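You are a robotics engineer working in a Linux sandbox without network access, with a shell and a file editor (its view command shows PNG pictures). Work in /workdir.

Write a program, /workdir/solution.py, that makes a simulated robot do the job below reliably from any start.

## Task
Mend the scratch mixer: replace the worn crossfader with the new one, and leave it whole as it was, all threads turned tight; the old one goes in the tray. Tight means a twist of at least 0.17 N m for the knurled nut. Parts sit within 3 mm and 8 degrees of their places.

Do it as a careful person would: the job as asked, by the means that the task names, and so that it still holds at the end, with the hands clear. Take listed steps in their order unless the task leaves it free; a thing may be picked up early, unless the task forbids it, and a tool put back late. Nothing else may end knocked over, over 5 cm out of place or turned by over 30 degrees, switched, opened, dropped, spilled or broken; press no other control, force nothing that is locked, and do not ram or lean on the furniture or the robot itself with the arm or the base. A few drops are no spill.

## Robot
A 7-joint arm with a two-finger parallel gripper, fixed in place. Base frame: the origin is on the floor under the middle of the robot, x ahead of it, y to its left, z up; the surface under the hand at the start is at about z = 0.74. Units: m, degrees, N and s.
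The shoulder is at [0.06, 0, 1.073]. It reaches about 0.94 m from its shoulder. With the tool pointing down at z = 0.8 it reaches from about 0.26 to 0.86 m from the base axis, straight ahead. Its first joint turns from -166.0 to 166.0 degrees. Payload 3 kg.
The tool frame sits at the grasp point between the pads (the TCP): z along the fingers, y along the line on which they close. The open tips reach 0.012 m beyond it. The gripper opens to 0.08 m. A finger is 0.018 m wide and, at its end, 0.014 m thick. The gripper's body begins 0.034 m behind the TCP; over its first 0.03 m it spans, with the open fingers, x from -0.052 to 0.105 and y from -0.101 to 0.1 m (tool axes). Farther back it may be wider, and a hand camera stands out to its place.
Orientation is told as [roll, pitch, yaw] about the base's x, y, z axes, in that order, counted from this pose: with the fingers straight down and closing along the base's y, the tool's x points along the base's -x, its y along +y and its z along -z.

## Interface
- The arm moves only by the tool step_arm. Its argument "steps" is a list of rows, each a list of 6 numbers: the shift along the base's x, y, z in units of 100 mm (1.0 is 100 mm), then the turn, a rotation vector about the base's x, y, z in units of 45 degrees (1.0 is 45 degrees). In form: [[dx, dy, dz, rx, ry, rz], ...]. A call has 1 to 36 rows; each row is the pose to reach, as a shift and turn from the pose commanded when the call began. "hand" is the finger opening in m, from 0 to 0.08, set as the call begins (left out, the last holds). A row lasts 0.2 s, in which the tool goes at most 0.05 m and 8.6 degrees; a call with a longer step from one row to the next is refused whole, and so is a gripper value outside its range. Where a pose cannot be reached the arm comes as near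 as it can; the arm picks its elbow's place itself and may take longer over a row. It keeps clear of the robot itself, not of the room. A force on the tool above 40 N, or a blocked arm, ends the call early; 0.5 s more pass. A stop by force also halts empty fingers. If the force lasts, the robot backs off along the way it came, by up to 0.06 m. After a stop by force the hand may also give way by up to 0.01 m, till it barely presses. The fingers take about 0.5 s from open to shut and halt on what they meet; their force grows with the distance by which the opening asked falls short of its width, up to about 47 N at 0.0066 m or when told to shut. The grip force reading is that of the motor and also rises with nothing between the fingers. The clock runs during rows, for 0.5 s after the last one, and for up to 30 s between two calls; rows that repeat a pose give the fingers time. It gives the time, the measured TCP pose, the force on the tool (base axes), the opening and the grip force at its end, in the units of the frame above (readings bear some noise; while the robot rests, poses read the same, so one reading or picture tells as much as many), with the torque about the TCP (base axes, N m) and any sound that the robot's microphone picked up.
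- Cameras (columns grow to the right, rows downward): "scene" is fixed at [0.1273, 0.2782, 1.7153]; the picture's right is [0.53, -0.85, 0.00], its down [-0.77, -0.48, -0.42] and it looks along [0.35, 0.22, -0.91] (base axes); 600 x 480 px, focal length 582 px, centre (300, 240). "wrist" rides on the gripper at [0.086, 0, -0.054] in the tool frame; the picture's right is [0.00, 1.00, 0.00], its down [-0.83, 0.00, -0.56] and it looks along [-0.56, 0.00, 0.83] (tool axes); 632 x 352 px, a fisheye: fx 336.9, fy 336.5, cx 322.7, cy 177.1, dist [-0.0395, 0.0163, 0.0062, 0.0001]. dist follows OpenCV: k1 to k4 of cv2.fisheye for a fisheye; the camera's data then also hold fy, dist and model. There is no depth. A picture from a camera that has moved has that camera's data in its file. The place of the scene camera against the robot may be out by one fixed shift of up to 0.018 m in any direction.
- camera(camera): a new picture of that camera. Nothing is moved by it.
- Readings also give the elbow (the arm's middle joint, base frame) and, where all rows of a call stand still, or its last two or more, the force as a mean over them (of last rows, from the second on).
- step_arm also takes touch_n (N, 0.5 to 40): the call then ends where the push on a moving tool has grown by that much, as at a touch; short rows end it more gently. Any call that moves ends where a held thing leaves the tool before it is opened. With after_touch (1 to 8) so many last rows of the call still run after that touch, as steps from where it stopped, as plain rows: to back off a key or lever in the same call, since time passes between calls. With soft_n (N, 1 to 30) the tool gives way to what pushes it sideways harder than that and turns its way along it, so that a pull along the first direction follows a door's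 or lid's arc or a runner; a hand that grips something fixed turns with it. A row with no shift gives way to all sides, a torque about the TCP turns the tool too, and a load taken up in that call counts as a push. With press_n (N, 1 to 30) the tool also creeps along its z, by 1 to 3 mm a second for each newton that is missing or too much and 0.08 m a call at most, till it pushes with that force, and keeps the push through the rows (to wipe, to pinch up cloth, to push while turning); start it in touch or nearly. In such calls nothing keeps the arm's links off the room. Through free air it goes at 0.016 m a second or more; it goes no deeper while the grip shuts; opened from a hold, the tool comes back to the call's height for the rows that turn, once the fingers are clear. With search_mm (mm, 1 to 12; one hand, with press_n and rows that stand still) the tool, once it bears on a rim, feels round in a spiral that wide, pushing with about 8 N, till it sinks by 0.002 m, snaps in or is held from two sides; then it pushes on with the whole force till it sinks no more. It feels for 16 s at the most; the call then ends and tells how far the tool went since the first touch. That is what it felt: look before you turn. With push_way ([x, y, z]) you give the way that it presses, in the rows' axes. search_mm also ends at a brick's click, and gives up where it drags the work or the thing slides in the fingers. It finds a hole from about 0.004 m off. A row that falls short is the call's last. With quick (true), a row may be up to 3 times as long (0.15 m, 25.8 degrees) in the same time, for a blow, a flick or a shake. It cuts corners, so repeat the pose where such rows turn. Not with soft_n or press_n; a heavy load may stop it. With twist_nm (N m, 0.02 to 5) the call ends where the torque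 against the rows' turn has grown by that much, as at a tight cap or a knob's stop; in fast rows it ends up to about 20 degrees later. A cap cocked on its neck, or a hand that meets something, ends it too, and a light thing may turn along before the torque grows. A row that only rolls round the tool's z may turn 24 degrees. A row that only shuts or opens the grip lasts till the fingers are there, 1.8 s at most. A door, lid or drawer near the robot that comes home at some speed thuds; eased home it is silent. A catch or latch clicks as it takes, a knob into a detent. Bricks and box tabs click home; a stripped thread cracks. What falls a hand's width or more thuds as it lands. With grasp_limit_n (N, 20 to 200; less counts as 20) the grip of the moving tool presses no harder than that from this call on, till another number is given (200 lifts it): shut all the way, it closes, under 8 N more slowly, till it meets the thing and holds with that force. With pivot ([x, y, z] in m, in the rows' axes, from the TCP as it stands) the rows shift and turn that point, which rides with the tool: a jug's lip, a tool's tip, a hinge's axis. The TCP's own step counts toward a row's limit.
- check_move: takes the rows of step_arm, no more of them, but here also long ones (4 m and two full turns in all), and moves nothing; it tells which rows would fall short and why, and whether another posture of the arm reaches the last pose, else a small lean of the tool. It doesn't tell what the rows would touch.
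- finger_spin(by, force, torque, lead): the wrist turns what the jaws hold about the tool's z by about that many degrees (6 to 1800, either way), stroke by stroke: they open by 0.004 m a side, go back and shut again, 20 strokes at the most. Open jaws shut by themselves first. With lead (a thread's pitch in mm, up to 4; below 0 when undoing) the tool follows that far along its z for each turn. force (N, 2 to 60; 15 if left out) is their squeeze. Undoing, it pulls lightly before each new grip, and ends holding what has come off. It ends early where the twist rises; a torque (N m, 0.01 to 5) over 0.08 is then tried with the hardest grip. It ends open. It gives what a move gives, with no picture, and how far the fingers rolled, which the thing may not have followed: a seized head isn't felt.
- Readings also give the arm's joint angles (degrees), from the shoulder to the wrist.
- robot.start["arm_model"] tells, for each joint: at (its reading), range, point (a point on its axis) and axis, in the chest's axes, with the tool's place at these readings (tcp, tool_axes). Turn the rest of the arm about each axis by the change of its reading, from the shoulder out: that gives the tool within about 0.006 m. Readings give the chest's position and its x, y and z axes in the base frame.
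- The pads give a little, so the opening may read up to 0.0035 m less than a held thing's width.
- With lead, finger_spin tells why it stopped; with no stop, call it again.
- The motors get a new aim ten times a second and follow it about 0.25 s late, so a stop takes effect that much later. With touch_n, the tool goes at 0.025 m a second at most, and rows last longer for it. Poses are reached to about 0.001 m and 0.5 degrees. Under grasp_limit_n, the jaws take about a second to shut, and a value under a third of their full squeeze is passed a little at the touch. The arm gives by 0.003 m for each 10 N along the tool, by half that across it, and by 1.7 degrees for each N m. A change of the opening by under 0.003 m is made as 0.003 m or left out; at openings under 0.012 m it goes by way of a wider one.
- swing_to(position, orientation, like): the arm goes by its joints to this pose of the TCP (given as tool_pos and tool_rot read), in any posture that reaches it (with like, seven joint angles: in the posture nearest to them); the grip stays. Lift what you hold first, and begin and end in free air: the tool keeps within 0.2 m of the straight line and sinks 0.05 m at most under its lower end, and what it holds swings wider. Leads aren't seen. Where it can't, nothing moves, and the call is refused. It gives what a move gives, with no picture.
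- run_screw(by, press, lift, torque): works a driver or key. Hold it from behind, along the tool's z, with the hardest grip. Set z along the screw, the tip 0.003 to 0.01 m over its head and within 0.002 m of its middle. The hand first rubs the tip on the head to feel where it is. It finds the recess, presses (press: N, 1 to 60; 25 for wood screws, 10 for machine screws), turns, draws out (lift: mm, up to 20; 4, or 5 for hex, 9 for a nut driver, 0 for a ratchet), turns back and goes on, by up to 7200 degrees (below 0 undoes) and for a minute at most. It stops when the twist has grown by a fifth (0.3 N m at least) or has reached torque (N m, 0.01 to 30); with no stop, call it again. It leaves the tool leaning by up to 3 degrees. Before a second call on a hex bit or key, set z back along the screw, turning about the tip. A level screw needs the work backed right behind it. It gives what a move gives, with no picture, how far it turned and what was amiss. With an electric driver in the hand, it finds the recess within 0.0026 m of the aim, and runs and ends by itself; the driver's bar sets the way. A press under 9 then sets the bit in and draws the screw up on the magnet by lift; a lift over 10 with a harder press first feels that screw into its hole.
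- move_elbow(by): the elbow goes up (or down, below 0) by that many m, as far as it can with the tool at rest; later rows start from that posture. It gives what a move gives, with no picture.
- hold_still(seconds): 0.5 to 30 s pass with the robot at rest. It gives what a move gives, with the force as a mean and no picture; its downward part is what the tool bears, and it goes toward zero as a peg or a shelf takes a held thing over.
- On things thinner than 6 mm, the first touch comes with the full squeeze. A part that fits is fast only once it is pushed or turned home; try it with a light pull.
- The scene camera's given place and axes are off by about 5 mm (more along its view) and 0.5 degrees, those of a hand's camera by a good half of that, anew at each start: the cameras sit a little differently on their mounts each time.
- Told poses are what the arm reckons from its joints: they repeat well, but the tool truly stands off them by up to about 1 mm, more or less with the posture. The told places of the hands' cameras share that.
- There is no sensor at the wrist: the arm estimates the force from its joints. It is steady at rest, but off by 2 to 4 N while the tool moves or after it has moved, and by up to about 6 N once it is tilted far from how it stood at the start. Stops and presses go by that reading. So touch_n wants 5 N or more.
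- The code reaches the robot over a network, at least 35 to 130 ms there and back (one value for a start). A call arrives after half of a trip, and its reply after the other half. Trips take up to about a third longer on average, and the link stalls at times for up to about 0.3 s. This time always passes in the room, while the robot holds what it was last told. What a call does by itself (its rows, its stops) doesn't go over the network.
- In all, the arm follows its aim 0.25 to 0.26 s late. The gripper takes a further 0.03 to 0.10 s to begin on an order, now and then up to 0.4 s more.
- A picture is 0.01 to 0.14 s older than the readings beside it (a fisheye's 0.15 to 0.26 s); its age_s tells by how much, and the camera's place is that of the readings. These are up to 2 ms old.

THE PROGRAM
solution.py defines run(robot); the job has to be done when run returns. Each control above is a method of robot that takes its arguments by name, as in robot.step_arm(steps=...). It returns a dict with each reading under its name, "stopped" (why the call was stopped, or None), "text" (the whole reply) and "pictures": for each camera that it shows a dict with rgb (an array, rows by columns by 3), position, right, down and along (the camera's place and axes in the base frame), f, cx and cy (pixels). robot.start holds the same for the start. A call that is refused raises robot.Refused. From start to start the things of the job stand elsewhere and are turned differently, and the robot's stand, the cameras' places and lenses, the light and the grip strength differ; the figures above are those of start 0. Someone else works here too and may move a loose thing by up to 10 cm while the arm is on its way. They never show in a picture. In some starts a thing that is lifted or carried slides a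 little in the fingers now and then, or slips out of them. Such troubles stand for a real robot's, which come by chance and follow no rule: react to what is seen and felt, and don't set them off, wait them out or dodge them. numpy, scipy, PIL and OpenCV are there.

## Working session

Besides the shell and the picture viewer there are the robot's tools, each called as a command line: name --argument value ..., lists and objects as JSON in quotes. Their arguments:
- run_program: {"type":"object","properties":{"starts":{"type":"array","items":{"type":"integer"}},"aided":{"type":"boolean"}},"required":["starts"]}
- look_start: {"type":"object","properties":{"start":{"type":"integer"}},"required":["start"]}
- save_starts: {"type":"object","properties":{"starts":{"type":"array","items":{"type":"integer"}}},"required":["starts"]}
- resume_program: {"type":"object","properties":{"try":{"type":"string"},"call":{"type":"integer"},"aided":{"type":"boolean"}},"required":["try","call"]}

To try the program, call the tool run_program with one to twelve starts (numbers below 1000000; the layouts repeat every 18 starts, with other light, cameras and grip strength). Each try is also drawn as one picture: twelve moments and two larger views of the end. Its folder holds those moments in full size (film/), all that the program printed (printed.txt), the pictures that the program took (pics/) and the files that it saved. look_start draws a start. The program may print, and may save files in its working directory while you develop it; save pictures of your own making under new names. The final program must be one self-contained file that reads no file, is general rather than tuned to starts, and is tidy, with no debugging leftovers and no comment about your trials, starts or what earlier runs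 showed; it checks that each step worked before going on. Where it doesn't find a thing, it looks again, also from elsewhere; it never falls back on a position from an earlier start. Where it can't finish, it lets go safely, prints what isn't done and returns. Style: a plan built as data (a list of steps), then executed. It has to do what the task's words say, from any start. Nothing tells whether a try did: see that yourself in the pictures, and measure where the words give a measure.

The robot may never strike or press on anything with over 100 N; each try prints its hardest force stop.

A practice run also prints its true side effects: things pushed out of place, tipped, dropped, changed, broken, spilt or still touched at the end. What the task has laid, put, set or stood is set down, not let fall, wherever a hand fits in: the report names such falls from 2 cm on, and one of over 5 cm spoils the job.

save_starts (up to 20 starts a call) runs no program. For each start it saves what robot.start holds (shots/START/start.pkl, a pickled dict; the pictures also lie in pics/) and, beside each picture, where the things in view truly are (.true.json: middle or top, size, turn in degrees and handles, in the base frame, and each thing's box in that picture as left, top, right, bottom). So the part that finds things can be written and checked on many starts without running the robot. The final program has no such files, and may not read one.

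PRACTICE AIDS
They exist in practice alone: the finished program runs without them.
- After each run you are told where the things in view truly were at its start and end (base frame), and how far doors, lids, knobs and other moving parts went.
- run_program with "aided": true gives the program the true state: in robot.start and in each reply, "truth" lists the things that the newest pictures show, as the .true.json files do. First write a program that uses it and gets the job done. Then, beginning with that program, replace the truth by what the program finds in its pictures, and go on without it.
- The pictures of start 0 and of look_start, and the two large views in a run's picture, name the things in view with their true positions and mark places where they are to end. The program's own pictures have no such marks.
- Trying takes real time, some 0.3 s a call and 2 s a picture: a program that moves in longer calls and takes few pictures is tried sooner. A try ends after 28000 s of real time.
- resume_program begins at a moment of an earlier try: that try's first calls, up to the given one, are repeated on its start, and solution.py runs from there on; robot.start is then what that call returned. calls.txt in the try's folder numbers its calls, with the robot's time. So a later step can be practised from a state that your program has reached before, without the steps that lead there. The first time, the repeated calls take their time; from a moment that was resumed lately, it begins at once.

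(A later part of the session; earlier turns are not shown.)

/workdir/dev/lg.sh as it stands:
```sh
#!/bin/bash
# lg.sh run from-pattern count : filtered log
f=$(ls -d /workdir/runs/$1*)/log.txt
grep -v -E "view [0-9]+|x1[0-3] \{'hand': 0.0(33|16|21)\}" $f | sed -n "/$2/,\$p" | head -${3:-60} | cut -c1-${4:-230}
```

```bash
cd /workdir; dev/lg.sh 027_start34 "do the right nut up" 90 250
```

```text
[305  531.5] ===== do the right nut up tight
[306  531.5] chose cost 0.01 (best 0.01) (684.7 108.6 865.0 yaw -126.0 tilt 180.0) wind 0
[307  533.9]    x8 {'hand': 0.08} [684.8, 107.9, 864.6] [-0.1, 0.0, 54.1] F [-0.2, -1.1, 2.4] gap 79.5 J 22 30 -13 108 10 41 -50 
[308  533.9] sightings right nut [('0.79', '(684.3 109.3 740.0 yaw -8.5 tilt 0.0)')]
[308  533.9] shows right nut True 0.78 ['0.79', '0.70'] (684.4 109.3 740.0 yaw -79.4 tilt 0.2) TRUE d=[-1.6, 0.3, -0.5] yaw -91.0 tilt 0
[309  533.9] chose cost 0.08 (best 0.08) (684.3 109.3 756.0 yaw -109.4 tilt 179.8) wind 17
[310  536.7]    x6 {'hand': 0.045} [684.3, 109.8, 810.8] [-0.2, 0.0, 70.8] F [1.4, -0.8, 2.9] gap 44.4 J 18 36 -8 107 8 36 -66 
[311  536.7] shows right nut True 0.78 [] (684.5 108.0 740.0 yaw -106.2 tilt 0.2) TRUE d=[-1.6, -1.0, -0.5] yaw -91.0 tilt 0
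[312  537.7]    x2 {'hand': 0.045} [684.4, 108.4, 790.7] [-0.3, -0.1, 73.7] F [0.4, -0.4, 1.9] gap 44.4 J 17 38 -7 107 8 34 -69 
[313  540.7]    x12 {'touch_n': 7} [684.1, 108.1, 756.1] [-0.3, -0.1, 73.7] F [0.6, -1.5, 4.6] gap 44.4 J 16 43 -6 105 8 31 -69 
[314  542.1]    x1 {'hand': 0} [684.1, 108.0, 756.0] [-0.3, -0.1, 73.8] F [0.7, -1.6, 4.6] gap 24.0 J 16 43 -6 105 8 31 -69 
[315  542.1] in hand right nut True [0.84, 0.84, 0.39] off [-1.5  0.5 -0.3] [ 0.4  0.3 -0. ] TRUE d=[0.1, -0.3, -0.2] yaw -92.0 tilt 0
[316  543.5]    x5  [683.7, 108.3, 809.0] [0.1, 0.0, 73.7] F [2.8, -1.2, 1.2] gap 0.0 J 18 36 -8 107 8 36 -69 stopped in row 4: the held thing left the tool; the commanded pose is now the measured one
[316  543.5] !!!!! SETBACK the right nut slipped out of the fingers
[317  544.5]    x1 {'hand': 0.016} [683.7, 108.3, 808.8] [0.1, 0.0, 73.7] F [2.8, -1.1, 1.3] gap 15.9 J 18 36 -8 107 8 36 -69 
[318  546.0]    x5  [683.5, 108.0, 865.2] [0.1, 0.0, 73.7] F [1.2, -2.6, 0.8] gap 15.9 J 18 30 -9 108 7 41 -68 
[319  546.0] chose cost 0.01 (best 0.01) (683.6 110.0 865.0 yaw -125.9 tilt 180.0) wind 0
[320  547.2]    x3 {'hand': 0.08} [683.4, 110.0, 865.0] [0.1, 0.0, 54.2] F [1.9, -2.3, 2.1] gap 79.8 J 21 30 -12 108 9 41 -50 
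[321  547.2] sightings right nut [('0.77', '(683.1 109.0 740.0 yaw 0.6 tilt 0.0)')]
[321  547.2] shows right nut True 0.08 ['0.77', '0.69'] (683.1 109.0 740.0 yaw -179.4 tilt 0.0) TRUE d=[-0.9, -1.0, -0.5] yaw -109.0 tilt 0
[322  547.2] chose cost 0.09 (best 0.09) (683.1 109.0 756.0 yaw -89.4 tilt 180.0) wind 37
[323  549.8]    x6 {'hand': 0.045} [682.9, 109.1, 811.1] [-0.1, 0.1, 90.7] F [0.9, -1.2, 2.1] gap 44.7 J 15 36 -6 108 5 36 -84 
[324  549.8] shows right nut True 0.75 [] (682.9 109.1 740.0 yaw -81.9 tilt 0.0) TRUE d=[-1.1, -0.9, -0.5] yaw -109.0 tilt 0
[325  550.9]    x2 {'hand': 0.045} [683.2, 108.7, 791.3] [-0.1, 0.1, 98.0] F [0.4, -2.1, 2.3] gap 44.7 J 14 38 -4 107 4 34 -90 
[326  553.9]    x12 {'touch_n': 7} [683.4, 109.0, 755.6] [-0.1, 0.1, 98.0] F [0.4, -2.5, 3.8] gap 44.7 J 13 42 -3 106 4 31 -90 
[327  554.8]    x1 {'hand': 0} [683.4, 109.0, 755.7] [-0.1, 0.1, 98.0] F [0.6, -2.4, 3.8] gap 23.4 J 13 42 -3 106 4 31 -90 
[328  554.8] in hand right nut True [0.8, 0.89, 0.89] off [-0.2  0.  -0.3] [0. 0. 0.] TRUE d=[0.4, -0.8, -0.5] yaw -110.0 tilt 0
[329  556.4]    x5  [683.0, 109.0, 810.6] [-0.1, 0.1, 98.0] F [0.6, -2.8, 1.4] gap 23.4 J 13 36 -3 108 3 35 -90 
[330  558.3]    x13  [603.5, 156.2, 866.4] [-0.2, 0.0, 95.4] F [2.4, -2.5, 3.2] gap 0.0 J 20 20 -4 124 2 35 -81 heard: thud / stopped in row 7: the held thing left the tool; the commanded pose is now the measured one
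[330  558.3] !!!!! SETBACK the right nut slipped out of the fingers
[331  559.2]    x1 {'hand': 0.016} [603.4, 156.1, 866.8] [0.0, 0.0, 95.3] F [2.2, -2.5, 1.8] gap 15.9 J 20 20 -4 124 2 35 -81 
[332  560.2]    x2  [603.2, 156.2, 871.4] [0.0, 0.0, 95.3] F [1.3, -2.3, 1.1] gap 15.9 J 20 20 -4 124 2 35 -81 
[333  560.2] chose cost 0.08 (best 0.08) (603.5 156.4 865.0 yaw -165.5 tilt 180.0) wind -45
[334  562.0]    x6 {'hand': 0.08} [603.2, 156.4, 865.2] [0.0, -0.2, 14.4] F [1.2, -1.8, 2.6] gap 80.1 J 32 21 -16 124 10 35 -5 
[335  562.0] sightings right nut [('0.67', '(648.5 169.9 755.0 yaw 4.6 tilt 180.0)')]
[335  562.0] shows right nut True 0.15 ['0.67', '0.58'] (648.5 169.9 755.0 yaw 4.6 tilt 180.0) TRUE d=[-0.5, -1.1, 0.5] yaw 101.0 tilt 180
[335  562.0] none of cost 6.65
[336  562.0] chose cost 5.32 (best 5.32) (648.5 169.9 755.0 yaw -55.4 tilt 180.0) wind 65
[337  565.8]    x10 {'hand': 0.045} [648.4, 169.6, 809.9] [0.0, -0.1, 124.7] F [1.5, -2.0, 2.5] gap 45.0 J 14 33 1 112 -1 33 -107 
[338  565.8] shows right nut True 0.56 [] (648.9 169.2 755.0 yaw -145.5 tilt 180.0) TRUE d=[-0.1, -1.8, 0.5] yaw 101.0 tilt 180
[339  566.9]    x2 {'hand': 0.045} [649.2, 169.5, 790.3] [0.0, -0.1, 124.6] F [0.8, -2.2, 3.4] gap 45.0 J 14 36 1 112 -1 31 -107 
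[340  569.8]    x12 {'touch_n': 7} [648.9, 169.3, 754.9] [-0.1, -0.1, 124.6] F [2.3, -1.5, 3.6] gap 45.0 J 14 40 1 110 -2 28 -107 
[341  570.8]    x1 {'hand': 0} [648.9, 169.1, 754.9] [0.1, 0.2, 124.6] F [2.4, -1.1, 3.1] gap 23.4 J 14 40 1 110 -2 28 -107 
[342  570.8] in hand right nut True [0.25, 0.23, 0.48] off [-1.9  0.3  0.4] [0.2 0.6 0. ] TRUE d=[-0.3, 0.4, -1.1] yaw 100.0 tilt 180
[343  572.7]    x5  [648.7, 169.6, 810.4] [0.1, 0.2, 124.6] F [0.8, -0.2, 1.6] gap 23.4 J 14 33 2 112 -2 33 -106 
[344  572.7] chose cost 0.48 (best 0.48) (486.3 43.5 758.5 yaw 105.0 tilt 124.0) wind -125
[345  578.7]    x24  [483.4, 50.5, 810.4] [0.1, -0.2, -74.9] F [0.5, -1.9, 4.2] gap 23.7 J 36 14 -25 150 20 17 66 
[346  578.7] in hand right nut True [0.77, 0.77, 0.33] off [-1.2 -1.   0. ] [ 0.1  0.1 -0. ] TRUE d=[-0.3, -1.0, -0.1] yaw -100.0 tilt 180
[347  579.9]    x3  [485.5, 50.2, 779.7] [0.0, -0.1, -74.9] F [0.9, -1.4, 2.7] gap 23.7 J 31 20 -19 148 27 14 61 
[348  582.7]    x12 {'touch_n': 7} [486.1, 50.2, 754.6] [0.0, -0.1, -74.9] F [0.7, -3.1, 4.4] gap 23.7 J 27 25 -14 146 32 11 57 stopped in row 11: TOUCH
[349  583.6]    x1 {'hand': 0.045} [486.1, 50.3, 754.6] [0.0, -0.1, -74.9] F [0.9, -3.1, 4.0] gap 44.7 J 27 25 -14 146 32 11 57 
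[350  585.2]    x5  [485.2, 50.2, 809.6] [0.1, -0.1, -75.3] F [2.8, -1.2, 2.2] gap 44.7 J 36 15 -25 149 21 17 66 
[351  585.2] shows right nut True 0.68 [] (485.6 49.3 755.0 yaw 7.0 tilt 179.9) TRUE d=[-0.4, 0.3, 0.5] yaw -100.0 tilt 180
[352  585.2] chose cost 0.01 (best 0.01) (485.6 49.3 865.0 yaw -129.2 tilt 180.0) wind 0
[353  588.1]    x11 {'hand': 0.08} [486.0, 49.5, 865.4] [0.1, -0.2, 50.9] F [0.7, -3.2, 1.7] gap 79.5 J 31 3 -23 151 3 25 -47 
[354  588.1] sightings right nut [('0.67', '(485.6 48.9 755.0 yaw -3.7 tilt 180.0)')]
[354  588.1] shows right nut True 0.67 ['0.67', '0.58'] (485.6 48.9 755.0 yaw -1.4 tilt 179.9) TRUE d=[-0.4, -0.1, 0.5] yaw -100.0 tilt 180
[355  588.1] chose cost 1.21 (best 1.21) (485.5 43.4 758.5 yaw 88.5 tilt 124.0) wind -141
[356  592.7]    x15 {'hand': 0.045} [485.7, 43.2, 812.9] [-0.3, 56.2, -91.8] F [1.0, -3.9, 1.0] gap 44.7 J 17 25 -29 137 76 71 18 
[357  592.7] shows right nut True 0.77 [] (484.7 49.6 755.0 yaw 6.6 tilt 179.9) TRUE d=[-1.4, 0.6, 0.5] yaw -100.0 tilt 180
[358  593.8]    x2 {'hand': 0.045} [485.5, 44.0, 793.4] [-0.4, 56.1, -83.7] F [0.1, -3.9, 2.7] gap 44.7 J 16 31 -27 133 71 74 15 
[359  596.7]    x12 {'touch_n': 7} [485.5, 44.5, 758.8] [-0.4, 56.1, -83.8] F [0.3, -2.8, 4.2] gap 44.7 J 14 36 -25 130 73 74 12 
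[360  598.6]    x1 {'hand': 0} [485.5, 44.5, 758.8] [-0.4, 56.1, -83.8] F [0.4, -2.8, 4.2] gap 23.7 J 14 36 -25 130 73 74 12 
[361  598.6] in hand right nut True [0.99, 0.99, 0.5] off [ 0.9 -1.  -0.9] [ 0.1 -0.2  0.1] TRUE d=[-1.2, 0.6, 1.0] yaw -100.0 tilt 180
[362  600.2]    x5  [485.3, 43.7, 814.2] [-0.4, 56.1, -83.8] F [1.9, -3.6, 0.0] gap 23.7 J 16 27 -28 134 69 74 17 
[363  600.2] chose cost 1.29 (best 1.29) (474.8 28.8 758.5 yaw -180.0 tilt 124.0) wind -48
[364  606.7]    x22  [454.7, 29.9, 812.5] [0.1, -33.7, 0.2] F [-0.6, 0.1, 4.3] gap 23.7 J 101 55 -69 156 139 36 -84 
[364  606.7] UNTWIST [101.6, 55.5, -69.2, 156.7, 139.0, 36.4, -84.2]
[365  611.0]    x17  [454.6, 29.8, 1040.3] [-0.1, -33.7, 0.2] F [-0.6, -1.3, 0.7] gap 23.7 J 133 62 -120 164 78 44 -46 
[366  612.0]    x2  [454.7, 29.3, 1045.3] [-0.1, -33.7, 0.2] F [0.2, -1.6, 1.7] gap 23.7 J 133 63 -121 163 77 45 -45 
[367  612.0] chose cost 1.29 (best 1.29) (474.8 28.8 758.5 yaw -180.0 tilt 124.0) wind -48
[368  615.1]    x9  [454.5, 29.6, 812.5] [0.1, -33.7, 0.2] F [1.2, -1.8, 3.6] gap 23.7 J 103 59 -69 157 138 39 -80 
[368  615.1] UNTWIST [103.7, 59.4, -69.4, 157.4, 138.4, 39.2, -80.2]
[369  619.1]    x17  [454.4, 29.8, 1039.8] [-0.1, -33.7, 0.2] F [0.2, -2.5, 1.1] gap 23.7 J 134 60 -121 164 77 42 -45 
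[370  620.1]    x2  [454.8, 29.7, 1045.0] [-0.1, -33.7, 0.2] F [-0.2, -3.2, 0.8] gap 23.7 J 134 61 -122 164 76 43 -45 
[371  620.1] chose cost 1.29 (best 1.29) (474.8 28.8 758.5 yaw -180.0 tilt 124.0) wind -48
[372  623.2]    x9  [454.8, 29.5, 812.6] [0.1, -33.7, 0.2] F [-0.2, -0.3, 2.6] gap 23.7 J 102 57 -69 157 138 37 -82 
[372  623.2] UNTWIST [102.7, 57.6, -69.3, 157.0, 138.6, 37.9, -82.1]
[373  627.1]    x17  [454.5, 29.9, 1040.6] [-0.1, -33.7, 0.2] F [0.2, -0.8, 1.1] gap 23.7 J 135 60 -121 164 77 42 -45 
[374  628.1]    x2  [454.8, 29.9, 1044.9] [-0.1, -33.7, 0.2] F [0.6, -1.6, 0.4] gap 23.7 J 135 60 -122 164 76 42 -45 
[375  628.1] chose cost 1.29 (best 1.29) (474.8 28.8 758.5 yaw -180.0 tilt 124.0) wind -48
[376  631.1]    x9  [455.0, 30.1, 812.2] [0.1, -33.7, 0.2] F [0.6, -2.8, 2.4] gap 23.7 J 102 57 -69 156 138 37 -82 
[376  631.1] UNTWIST [102.6, 57.4, -69.2, 156.9, 138.7, 37.7, -82.2]
[377  635.1]    x17  [454.5, 29.4, 1039.9] [-0.1, -33.7, 0.2] F [2.7, -1.4, 0.9] gap 23.7 J 135 59 -121 164 76 41 -45 
[378  636.1]    x2  [454.8, 29.6, 1044.9] [-0.1, -33.7, 0.2] F [2.9, -1.5, 0.4] gap 23.7 J 134 61 -121 164 76 43 -45 
[379  636.1] chose cost 1.29 (best 1.29) (474.8 28.8 758.5 yaw -180.0 tilt 124.0) wind -48
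[380  639.1]    x9  [454.8, 29.8, 812.1] [0.1, -33.7, 0.2] F [2.0, -2.0, 3.2] gap 23.7 J 103 58 -69 157 138 38 -81 
[380  639.1] UNTWIST [103.2, 58.5, -69.2, 157.2, 138.6, 38.6, -81.2]
[381  643.1]    x17  [455.0, 29.5, 1040.6] [-0.1, -33.7, 0.2] F [-0.2, 0.6, 0.7] gap 23.7 J 135 59 -121 164 76 41 -45 
[382  644.1]    x2  [455.0, 30.2, 1045.4] [-0.1, -33.7, 0.2] F [-0.2, 0.1, 0.1] gap 23.7 J 134 61 -122 164 76 43 -45 
```

```bash
cd /workdir; dev/lg.sh 027_start33 "push the cap on" 92 220 | grep -v -E "in hand|chose cost.*865.0" | cut -c1-200
```

```text
[346  633.6] ===== push the cap on
[348  635.5]    x5 {'hand': 0.08} [538.8, 136.9, 865.3] [0.1, -0.2, 59.1] F [-1.7, 1.0, 2.2] gap 79.6 J 39 13 -22 137 10 30 -50 
[349  635.5] sightings cap [('0.74', '(538.5 136.6 740.0 yaw 150.3 tilt 0.0)')]
[349  635.5] shows cap True 0.74 ['0.74', '0.65'] (538.5 136.7 740.0 yaw -29.7 tilt 0.2) TRUE d=[0.5, -0.4, -0.5] yaw -30.0 tilt 0
[350  635.5] chose cost 0.05 (best 0.05) (538.5 136.6 754.0 yaw -119.7 tilt 179.8) wind 1
[351  637.4]    x3 {'hand': 0.0357} [538.0, 136.5, 808.8] [-0.4, 0.0, 60.5] F [-0.2, 1.4, 1.9] gap 35.3 J 38 22 -19 137 18 23 -57 
[352  637.4] shows cap True 0.73 [] (538.6 136.6 740.0 yaw -30.6 tilt 0.2) TRUE d=[0.6, -0.4, -0.5] yaw -30.0 tilt 0
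[353  638.5]    x2 {'hand': 0.0357} [538.1, 136.3, 788.4] [0.1, 0.1, 59.6] F [-0.5, 0.1, 0.5] gap 35.3 J 36 25 -17 135 20 21 -58 
[354  641.5]    x12 {'touch_n': 7} [538.6, 137.3, 754.5] [0.0, -0.5, 59.6] F [-1.7, 1.5, 0.8] gap 35.3 J 32 30 -13 134 24 17 -61 
[355  642.9]    x1 {'hand': 0} [538.6, 137.1, 754.6] [-0.1, -0.5, 59.2] F [-1.9, 1.6, 1.2] gap 14.8 J 32 30 -13 134 24 17 -61 
[357  644.6]    x5  [538.9, 136.5, 809.1] [-0.1, -0.5, 59.2] F [-1.5, 0.4, -0.1] gap 0.0 J 36 21 -18 136 18 23 -56 stopped in row 5: the held thing left the tool; the commanded pose is now the measure
[357  644.6] !!!!! SETBACK the cap slipped out of the fingers
[358  645.6]    x1 {'hand': 0.016} [538.9, 136.5, 809.1] [-0.1, -0.5, 59.2] F [-1.5, 0.4, 0.0] gap 15.8 J 36 21 -18 136 18 23 -56 
[359  647.2]    x5  [538.5, 137.0, 865.1] [-0.1, -0.5, 59.2] F [0.6, 0.1, 0.4] gap 15.8 J 39 13 -22 138 10 29 -51 
[361  648.8]    x2 {'hand': 0.08} [538.9, 136.5, 865.0] [0.1, 0.2, 59.2] F [-1.2, 0.7, 0.9] gap 79.9 J 39 13 -23 137 10 30 -50 
[362  648.8] sightings cap [('0.69', '(552.0 157.3 751.9 yaw 149.7 tilt 90.0)')]
[362  648.8] shows cap True 0.15 ['0.69', '0.61'] (552.0 157.3 751.9 yaw 149.7 tilt 90.0) TRUE d=[0.2, -1.3, -0.1] yaw -31.0 tilt 90
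[362  648.8] none of cost 21.59
[363  648.8] chose cost 0.11 (best 0.11) (555.0 162.5 756.9 yaw -120.3 tilt 180.0) wind -2
[364  651.0]    x4 {'hand': 0.0357} [554.9, 161.9, 811.7] [0.2, 0.2, 59.6] F [-1.6, -0.4, 0.4] gap 36.0 J 37 23 -17 132 16 26 -52 
[365  651.0] shows cap True 0.69 [] (552.7 158.3 751.9 yaw 149.1 tilt 90.0) TRUE d=[1.0, -0.4, -0.1] yaw -31.0 tilt 90
[366  652.1]    x2 {'hand': 0.0357} [555.6, 164.1, 792.0] [-0.3, -0.1, 59.1] F [-0.5, 0.8, 0.6] gap 36.0 J 36 26 -15 131 17 23 -53 
[367  655.1]    x12 {'touch_n': 7} [555.3, 163.6, 756.8] [-0.3, -0.1, 59.1] F [-1.6, 0.7, 0.8] gap 36.0 J 35 32 -13 129 21 19 -56 
[368  656.5]    x1 {'hand': 0} [555.6, 163.5, 756.5] [0.1, 0.1, 59.2] F [-0.8, 1.2, 0.7] gap 14.8 J 34 32 -13 129 21 20 -56 
[370  658.3]    x5  [555.7, 163.3, 812.5] [0.0, 0.0, 59.1] F [-0.8, 1.2, -0.7] gap 14.8 J 37 23 -17 132 16 25 -52 
[371  658.3] chose cost 0.39 (best 0.39) (521.7 89.2 758.4 yaw 105.0 tilt 124.0) wind -130
[372  663.6]    x21  [517.3, 106.2, 814.1] [-0.1, 23.7, -74.9] F [-1.3, 1.7, 1.5] gap 14.8 J 41 22 -31 135 57 43 37 
[374  664.9]    x3  [517.3, 105.6, 783.9] [-0.2, 23.7, -74.9] F [-3.0, 3.3, 2.4] gap 14.8 J 38 27 -28 134 61 42 32 
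[375  667.6]    x12 {'touch_n': 7} [516.8, 106.6, 759.4] [-0.2, 23.7, -74.8] F [-1.9, 1.2, 3.9] gap 14.8 J 38 31 -27 132 66 41 29 stopped in row 11: TOUCH
[376  668.6]    x1 {'hand': 0.0357} [516.8, 106.6, 759.4] [-0.2, 23.7, -74.8] F [-0.7, 1.7, 0.6] gap 35.6 J 38 31 -27 132 66 41 29 
[377  670.2]    x5  [517.0, 106.8, 814.1] [0.0, 23.7, -74.8] F [-1.6, 1.5, -0.1] gap 35.6 J 41 22 -31 136 57 43 36 
[378  670.2] shows cap True 0.73 [] (512.1 125.0 751.9 yaw 15.8 tilt 90.0) TRUE d=[0.4, -0.3, -0.1] yaw -165.0 tilt 90
[380  673.4]    x12 {'hand': 0.08} [514.5, 116.9, 865.1] [0.2, 0.0, 57.9] F [-0.8, 0.5, 1.0] gap 79.6 J 40 9 -25 143 8 28 -49 
[381  673.4] sightings cap [('0.52', '(512.0 124.5 751.9 yaw 16.9 tilt 90.0)')]
[381  673.4] shows cap True 0.52 ['0.52', '0.43'] (512.0 124.5 751.9 yaw 17.0 tilt 90.0) TRUE d=[0.5, -0.7, -0.1] yaw -165.0 tilt 90
[382  673.4] chose cost 0.22 (best 0.22) (517.1 107.7 758.4 yaw 106.8 tilt 124.0) wind -130
[383  677.5]    x14 {'hand': 0.0357} [516.4, 108.0, 813.6] [-0.3, 55.8, -73.2] F [-2.9, 2.0, 2.5] gap 36.0 J 26 33 -30 125 68 79 20 
[384  677.5] shows cap True 0.76 [] (511.3 125.0 751.9 yaw 15.0 tilt 90.0) TRUE d=[-0.5, -0.2, -0.1] yaw -165.0 tilt 90
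[385  678.6]    x2 {'hand': 0.0357} [515.8, 108.2, 793.4] [-0.4, 55.9, -75.5] F [-2.4, 2.4, 1.1] gap 36.0 J 25 35 -29 125 72 77 18 
[386  681.5]    x12 {'touch_n': 7} [515.7, 108.9, 758.1] [-0.4, 55.9, -75.5] F [-2.4, 2.9, 1.8] gap 36.0 J 23 40 -26 123 74 77 16 
[387  683.4]    x1 {'hand': 0} [515.7, 108.9, 758.2] [-0.3, 55.9, -75.5] F [-2.3, 2.8, 1.8] gap 14.4 J 23 40 -26 123 74 77 16 
[389  685.1]    x5  [515.5, 108.1, 812.8] [-0.4, 55.9, -75.5] F [-1.6, 3.8, 0.6] gap 14.4 J 26 32 -30 126 70 78 20 
[390  685.1] chose cost 0.36 (best 0.36) (538.5 18.2 754.0 yaw -75.0 tilt 180.0) wind 58
[391  689.2]    x15  [536.8, 24.8, 811.3] [0.3, -33.9, -75.2] F [-0.8, -0.8, 1.4] gap 14.4 J 75 41 -58 142 2 18 96 
[391  689.2] UNTWIST [75.6, 41.2, -58.4, 142.2, 2.0, 18.5, 96.4]
[392  693.2]    x17  [536.8, 24.3, 1039.9] [0.4, -34.0, -75.3] F [-1.8, -0.5, 1.3] gap 14.4 J 118 32 -108 139 -3 47 85 
[393  694.3]    x2  [536.8, 24.4, 1044.8] [0.4, -34.0, -75.3] F [-0.4, -0.9, 0.9] gap 14.4 J 118 33 -109 139 -3 47 84 
[394  694.3] chose cost 0.36 (best 0.36) (538.5 18.2 754.0 yaw -75.0 tilt 180.0) wind 58
[395  697.2]    x9  [537.2, 24.7, 811.0] [0.3, -33.8, -75.2] F [-1.6, -1.0, 0.7] gap 14.4 J 75 41 -58 142 1 18 96 
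[395  697.2] UNTWIST [75.4, 41.2, -58.3, 142.1, 1.9, 18.4, 96.5]
[396  701.2]    x17  [536.8, 24.3, 1040.1] [0.4, -34.0, -75.3] F [-1.2, 0.9, 1.8] gap 14.4 J 118 32 -109 139 -4 47 85 
[397  702.3]    x2  [536.6, 24.4, 1044.4] [0.4, -34.0, -75.3] F [-1.4, -0.7, 1.9] gap 14.4 J 118 32 -109 139 -4 47 85 
[398  702.3] chose cost 0.36 (best 0.36) (538.5 18.2 754.0 yaw -75.0 tilt 180.0) wind 58
[399  705.2]    x9  [536.8, 24.5, 811.3] [0.3, -33.8, -75.2] F [-1.8, -1.1, 1.5] gap 14.4 J 75 40 -58 142 1 18 97 
[399  705.2] UNTWIST [75.4, 40.9, -58.3, 142.3, 1.2, 18.4, 97.0]
[400  709.2]    x17  [536.6, 24.4, 1039.6] [0.4, -34.0, -75.3] F [-0.6, -0.4, 0.2] gap 14.4 J 118 32 -109 139 -4 47 85 
[401  716.1]    swing_to {'position': [0.5366, 0.0244, 1.0396], 'orientation': [0.4, -34.0, -75.3], 'like': [np.float64(2.6035308874850576), 20, 0, 125, 0, 35, -45]} [537.0, 24.4, 1039.1] [0.4, -34.0,
[402  718.5]    x9  [536.4, 24.2, 812.1] [0.2, -34.0, -75.1] F [-1.0, -0.3, 0.7] gap 14.4 J -87 -69 113 137 59 34 56 
[404  719.6]    x2  [535.2, 26.9, 784.1] [-0.1, -34.9, -74.9] F [-1.1, -0.5, 1.1] gap 14.4 J -88 -71 116 135 61 33 58 
[404  719.6] UNTWIST [-88.9, -71.9, 116.9, 135.7, 61.2, 33.2, 58.2]
[405  724.0]    x19  [535.4, 26.9, 1040.6] [-0.2, -35.0, -74.9] F [-0.6, -0.4, 1.6] gap 14.4 J -73 -67 78 137 38 57 54 
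[406  724.8]    swing_to {'position': [0.5354, 0.0269, 1.0406], 'orientation': [-0.2, -35.0, -74.9], 'like': [np.float64(2.876282302174041), 20, 0, 125, 0, 35, -45]} [535.4, 26.7, 1040.5] [-0.2, -34.9
[407  727.4]    x10  [535.8, 26.6, 783.7] [0.0, -35.0, -74.9] F [0.8, -1.2, 1.7] gap 14.4 J -89 -70 117 135 59 31 59 
[408  730.2]    x12 {'touch_n': 7} [536.0, 27.5, 759.6] [0.0, -35.0, -74.9] F [-1.3, -0.6, 2.0] gap 14.4 J -91 -72 120 134 61 30 59 stopped in row 11: TOUCH
[409  731.2]    x1 {'hand': 0.0357} [536.0, 27.5, 759.6] [0.0, -35.1, -74.9] F [-1.0, -0.7, 1.0] gap 35.3 J -91 -72 120 134 61 30 59 
[410  732.8]    x5  [535.4, 27.8, 814.4] [0.0, -35.0, -74.9] F [0.3, -0.7, 1.4] gap 35.3 J -86 -69 112 137 57 34 59 
[411  732.8] shows cap True 0.53 [] (538.8 18.6 740.0 yaw 15.1 tilt 0.1) TRUE d=[1.8, 0.7, -0.5] yaw -165.0 tilt 0
[413  736.0]    x12 {'hand': 0.08} [539.0, 18.5, 864.8] [0.0, -0.1, 46.9] F [-1.2, 0.5, 1.1] gap 79.9 J -114 -21 120 139 33 33 -68 
[413  736.0] UNTWIST [-114.8, -21.0, 120.5, 139.9, 33.9, 33.7, -68.7]
[414  739.1]    x13  [538.6, 19.6, 1039.9] [0.0, -0.1, 46.7] F [-1.3, 0.9, 0.7] gap 79.9 J -64 -22 63 133 23 58 -61 
[415  741.8]    swing_to {'position': [0.5386, 0.0196, 1.0399], 'orientation': [0.0, -0.1, 46.7], 'like': [np.float64(2.0841105671202), 20, 0, 125, 0, 35, -45]} [539.1, 19.7, 1040.0] [-0.1, 0.1, 46.7]
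[416  743.4]    x5  [538.4, 18.8, 865.1] [0.1, -0.3, 46.8] F [-1.6, 1.5, 0.9] gap 79.9 J 1 9 0 141 0 28 -45 
[417  743.4] sightings cap [('0.64', '(537.8 17.0 740.0 yaw 14.2 tilt 0.0)')]
[417  743.4] shows cap True 0.64 ['0.64', '0.54'] (537.8 16.9 740.0 yaw 14.2 tilt 0.1) TRUE d=[0.8, -1.1, -0.5] yaw -165.0 tilt 0
[418  743.4] chose cost 0.07 (best 0.07) (537.8 16.9 754.0 yaw -75.8 tilt 179.9) wind 57
[419  746.3]    x8 {'hand': 0.0357} [537.4, 17.1, 809.0] [0.2, 0.1, 104.3] F [0.4, 1.8, 1.6] gap 36.0 J -4 18 5 141 -5 20 -98 
[420  746.3] shows cap False 0.00 [] (537.8 16.9 740.0 yaw 14.2 tilt 0.1) TRUE d=[52.8, -42.1, -0.5] yaw -166.0 tilt 0
[420  746.3] !!!!! SETBACK the cap is no longer where it was
[421  747.4]    x1 {'hand': 0.052} [537.4, 17.1, 809.1] [0.2, 0.1, 104.3] F [0.4, 1.7, 1.6] gap 51.8 J -4 18 5 141 -5 20 -98 
[422  748.9]    x5  [537.3, 16.8, 864.5] [0.2, 0.1, 104.3] F [-0.8, 0.9, -0.1] gap 51.8 J -5 9 7 141 -2 28 -100 
[424  750.6]    x5 {'hand': 0.08} [537.3, 17.1, 864.4] [0.1, 0.0, 46.8] F [-0.3, 1.6, 0.8] gap 79.9 J 0 9 1 141 0 28 -44 
[425  750.6] sightings cap [('0.66', '(485.6 58.3 740.0 yaw 14.1 tilt 0.0)')]
```

```bash
cd /workdir; grep -n -B6 -A4 -E "above 40|force stop|40 N" runs/027_start32/log.txt | grep -v "view [0-9]" | cut -c1-330; echo; dev/lg.sh 027_start31 "do the right nut up" 75 220 | grep -v -E "in hand|chose cost.*865.0" | sed -n '14,75p' | sed -E 's/ J [-0-9 ]+/ /'
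```

```text
268-[207  364.4]    x14  [556.3, 394.8, 865.0] [0.1, 0.2, 98.2] F [-2.7, 0.2, 0.5] gap 21.4 J 48 30 -11 108 8 42 -64 
270-[208  364.4] in hand new fader True [0.86, 0.8, 0.8] off [-0.4  0.  -0.2] [0. 0. 0.] TRUE d=[-0.8, 1.2, 0.3] yaw -82.0 tilt 0
271-[208  364.4] mixer 0.8 (556.4 395.0 740.0 yaw -81.8 tilt 0.0) TRUE d=[0.6, -0.2, 0.5] yaw -82.0 tilt 0
272-[209  365.7]    x3  [556.6, 394.9, 826.6] [0.0, 0.2, 98.1] F [-2.5, 0.8, 0.3] gap 21.4 J 49 35 -11 107 10 38 -66 
273-[210  367.4]    x8 {'touch_n': 7} [556.5, 394.8, 818.6] [0.0, 0.0, 98.2] F [-1.2, 0.5, 3.8] gap 21.4 J 49 35 -11 107 10 37 -66 stopped in row 5: TOUCH
274:[211  371.6]    x5 {'press_n': 26, 'search_mm': 3} [555.2, 396.5, 808.5] [0.1, -0.1, 98.3] F [0.6, 0.8, 5.0] gap 21.4 J 48 37 -10 107 10 36 -66 the tool went since the first touch: [-0.0014, 0.0018, -0.01] / heard: snap / stopped in row 5: the force on the tool passed its limit at 40 N (the readings are from after the stop);
275-[212  373.2]    x5 {'press_n': 26} [555.3, 396.5, 808.5] [0.0, -0.1, 98.3] F [-7.0, -5.1, 24.9] gap 21.4 J 48 37 -10 107 10 36 -66 
276-[213  374.6]    x1 {'hand': 0.042499999999999996} [555.2, 396.5, 808.0] [0.1, -0.1, 98.3] F [-0.2, 0.3, 4.0] gap 42.2 J 48 37 -10 107 10 36 -66 
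277-[214  376.0]    x4  [555.6, 396.7, 828.1] [0.1, -0.1, 98.3] F [0.8, -0.5, 0.8] gap 42.2 J 48 34 -10 107 9 38 -65 
278-[215  377.0]    x2 {'hand': 0.08} [556.6, 395.4, 854.6] [0.1, -0.1, 98.3] F [-1.0, -1.7, -0.1] gap 80.0 J 48 31 -10 108 8 41 -65 

[304  541.1]    x2 {'hand': 0.08} [524.5, 97.2, 865.1] [0.1, 0.1, 55.5] F [-0.4, 1.5, 0.4] gap 79.9 
[305  541.1] sightings right nut [('0.68', '(507.2 73.7 745.4 yaw -10.2 tilt 47.0)')]
[305  541.1] shows right nut True 0.00 ['0.68', '0.72'] (507.2 72.6 744.3 yaw -3.6 tilt 39.3) TRUE d=[0.2, -0.1, 0.2] yaw -48.0 tilt 39
[306  541.1] chose cost 0.52 (best 0.52) (505.1 62.6 756.7 yaw 89.3 tilt 155.3) wind -146
[307  545.1]    x13 {'hand': 0.045} [505.0, 62.8, 811.4] [7.4, 23.7, -90.6] F [0.0, 2.0, 1.0] gap 45.1 
[308  545.1] shows right nut True 0.73 [] (507.2 73.7 744.3 yaw -0.8 tilt 39.3) TRUE d=[0.5, 1.0, 0.2] yaw -48.0 tilt 39
[309  546.2]    x2 {'hand': 0.045} [505.8, 63.6, 791.6] [7.4, 23.6, -87.6] F [0.4, -0.6, 1.0] gap 45.1 
[310  549.4]    x12 {'touch_n': 7} [506.1, 64.5, 759.1] [7.3, 23.6, -87.6] F [0.9, 0.6, 4.6] gap 45.1 stopped in row 12: TOUCH
[310  549.4] !!!!! SETBACK the fingers met something on their way to the right nut
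[311  550.4]    x1 {'hand': 0.0611} [506.2, 63.9, 759.7] [7.2, 23.7, -88.1] F [1.7, 0.8, 5.5] gap 61.0 
[312  552.8]    x9  [505.3, 63.9, 864.6] [7.3, 23.6, -88.1] F [0.0, 0.2, 0.6] gap 61.0 
[314  555.7]    x11 {'hand': 0.08} [506.4, 68.6, 865.0] [0.2, 0.0, 52.6] F [2.1, 0.9, 1.1] gap 79.9 
[315  555.7] sightings right nut [('0.70', '(508.3 73.8 745.4 yaw -16.2 tilt 47.0)')]
[315  555.7] shows right nut True 0.79 ['0.70', '0.71'] (506.7 72.6 744.3 yaw -0.6 tilt 39.3) TRUE d=[-0.0, -0.1, 0.2] yaw -48.0 tilt 39
[316  555.7] chose cost 0.41 (best 0.41) (505.1 62.6 756.7 yaw 92.3 tilt 155.3) wind -143
[317  559.7]    x13 {'hand': 0.045} [504.9, 62.6, 811.9] [7.2, 23.6, -87.8] F [0.5, 1.6, 0.8] gap 45.1 
[318  559.7] shows right nut True 0.75 [] (507.0 73.9 744.3 yaw 0.2 tilt 39.3) TRUE d=[0.4, 1.2, 0.2] yaw -48.0 tilt 39
[319  560.8]    x2 {'hand': 0.045} [505.5, 64.6, 790.9] [7.1, 23.6, -86.8] F [1.3, 0.4, 0.4] gap 45.1 
[320  564.0]    x12 {'touch_n': 7} [506.5, 64.4, 758.9] [7.0, 23.6, -86.9] F [1.5, 0.9, 2.1] gap 45.1 stopped in row 12: TOUCH
[320  564.0] !!!!! SETBACK the fingers met something on their way to the right nut
[321  565.0]    x1 {'hand': 0.0611} [506.1, 64.3, 759.7] [6.9, 23.6, -86.9] F [2.8, 2.0, 3.6] gap 60.7 
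[322  567.4]    x9  [506.2, 63.7, 864.9] [7.0, 23.5, -86.9] F [1.6, 1.4, -0.3] gap 61.0 
[324  570.3]    x11 {'hand': 0.08} [506.6, 69.3, 865.1] [0.1, 0.3, 52.6] F [0.7, 1.6, 1.1] gap 79.9 
[325  570.3] sightings right nut [('0.69', '(509.5 73.6 745.4 yaw -23.6 tilt 47.0)')]
[325  570.3] shows right nut True 0.80 ['0.69', '0.74'] (506.3 73.0 744.3 yaw 1.5 tilt 39.3) TRUE d=[-0.3, 0.3, 0.2] yaw -48.0 tilt 39
[325  570.3] none of cost 21.92
[326  570.3] chose cost 19.00 (best 19.00) (505.1 67.6 756.2 yaw -89.4 tilt 169.5) wind 39
[327  572.9]    x6 {'hand': 0.045} [505.3, 67.8, 811.7] [-6.9, 8.1, 90.8] F [0.6, 1.7, 2.3] gap 45.1 
[328  572.9] shows right nut True 0.85 [] (506.8 72.3 744.3 yaw -1.8 tilt 39.3) TRUE d=[0.0, -0.4, 0.2] yaw -48.0 tilt 39
[329  574.0]    x2 {'hand': 0.045} [505.1, 66.8, 790.4] [-6.8, 8.1, 87.1] F [0.5, 0.9, 1.9] gap 45.1 
[330  577.3]    x12 {'touch_n': 7} [505.3, 66.9, 757.8] [-6.8, 8.0, 87.1] F [1.3, 1.2, 2.2] gap 45.1 stopped in row 12: TOUCH
[331  578.8]    x1 {'hand': 0} [505.1, 66.9, 757.8] [-6.8, 8.0, 87.1] F [1.1, 1.4, 2.4] gap 23.8 
[333  580.5]    x5  [505.0, 67.1, 812.0] [-6.8, 8.0, 87.1] F [2.2, 2.0, 1.0] gap 23.8 
[334  580.5] chose cost 0.24 (best 0.24) (594.2 136.1 756.3 yaw -75.0 tilt 148.0) wind 47
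[335  586.0]    x22  [595.8, 131.9, 811.9] [0.3, -0.1, -74.7] F [0.7, 2.3, 0.6] gap 23.8 
[337  587.2]    x2  [595.5, 129.6, 783.1] [0.3, 2.0, -75.2] F [1.4, 0.6, 1.7] gap 23.8 
[338  589.9]    x12 {'touch_n': 7} [595.3, 129.7, 758.1] [0.2, 2.0, -75.2] F [-0.2, -0.9, 3.3] gap 23.8 stopped in row 11: TOUCH
[339  590.9]    x1 {'hand': 0.045} [595.3, 129.7, 758.1] [0.2, 2.0, -75.2] F [0.5, -0.5, 2.4] gap 44.6 
[340  592.5]    x5  [594.7, 130.5, 812.8] [0.2, 1.9, -75.1] F [0.8, 1.2, 0.2] gap 44.6 
[341  592.5] shows right nut True 0.57 [] (600.4 116.5 745.4 yaw -156.0 tilt 47.1) TRUE d=[1.2, 1.5, 2.5] yaw 142.0 tilt 0
[343  595.5]    x11 {'hand': 0.08} [598.1, 122.2, 864.9] [-0.3, 0.3, 56.9] F [1.6, 1.3, 2.4] gap 79.7 
[344  595.5] sightings right nut [('0.83', '(597.8 120.5 740.0 yaw 0.8 tilt 0.0)')]
[344  595.5] shows right nut True 0.40 ['0.83', '0.74'] (597.8 120.5 740.0 yaw -179.2 tilt 0.0) TRUE d=[0.8, 0.5, -0.5] yaw 142.0 tilt 0
[345  595.5] chose cost 0.07 (best 0.07) (597.8 120.5 756.0 yaw -119.2 tilt 180.0) wind 4
[346  597.5]    x2 {'hand': 0.045} [597.9, 120.4, 810.8] [0.0, 0.0, 60.8] F [0.4, 1.0, 1.0] gap 44.6 
[347  597.5] shows right nut True 0.79 [] (597.3 120.7 740.0 yaw -111.2 tilt 0.0) TRUE d=[0.3, 0.7, -0.5] yaw 142.0 tilt 0
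[348  598.7]    x2 {'hand': 0.045} [597.2, 120.4, 791.5] [-0.1, -0.1, 68.6] F [0.1, 0.5, -0.1] gap 44.6 
[349  601.7]    x12 {'touch_n': 7} [597.6, 120.6, 756.0] [-0.1, -0.1, 68.5] F [0.4, 1.4, 0.9] gap 44.6 
[350  602.7]    x1 {'hand': 0} [597.5, 120.6, 756.0] [-0.1, -0.1, 68.5] F [0.4, 1.4, 0.9] gap 24.0 
[352  604.4]    x5  [597.3, 121.0, 810.8] [-0.1, -0.1, 68.5] F [0.7, 1.9, 1.1] gap 24.0 
[353  604.4] chose cost 0.14 (best 0.14) (615.3 191.9 756.0 yaw -90.0 tilt 180.0) wind 28
[354  607.6]    x10  [615.5, 191.5, 811.0] [-0.2, 0.1, 89.7] F [1.2, 1.4, 2.1] gap 24.0 
[356  608.9]    x3  [615.2, 191.8, 780.7] [-0.1, 0.1, 90.2] F [-0.3, 2.1, 1.2] gap 24.0 
```

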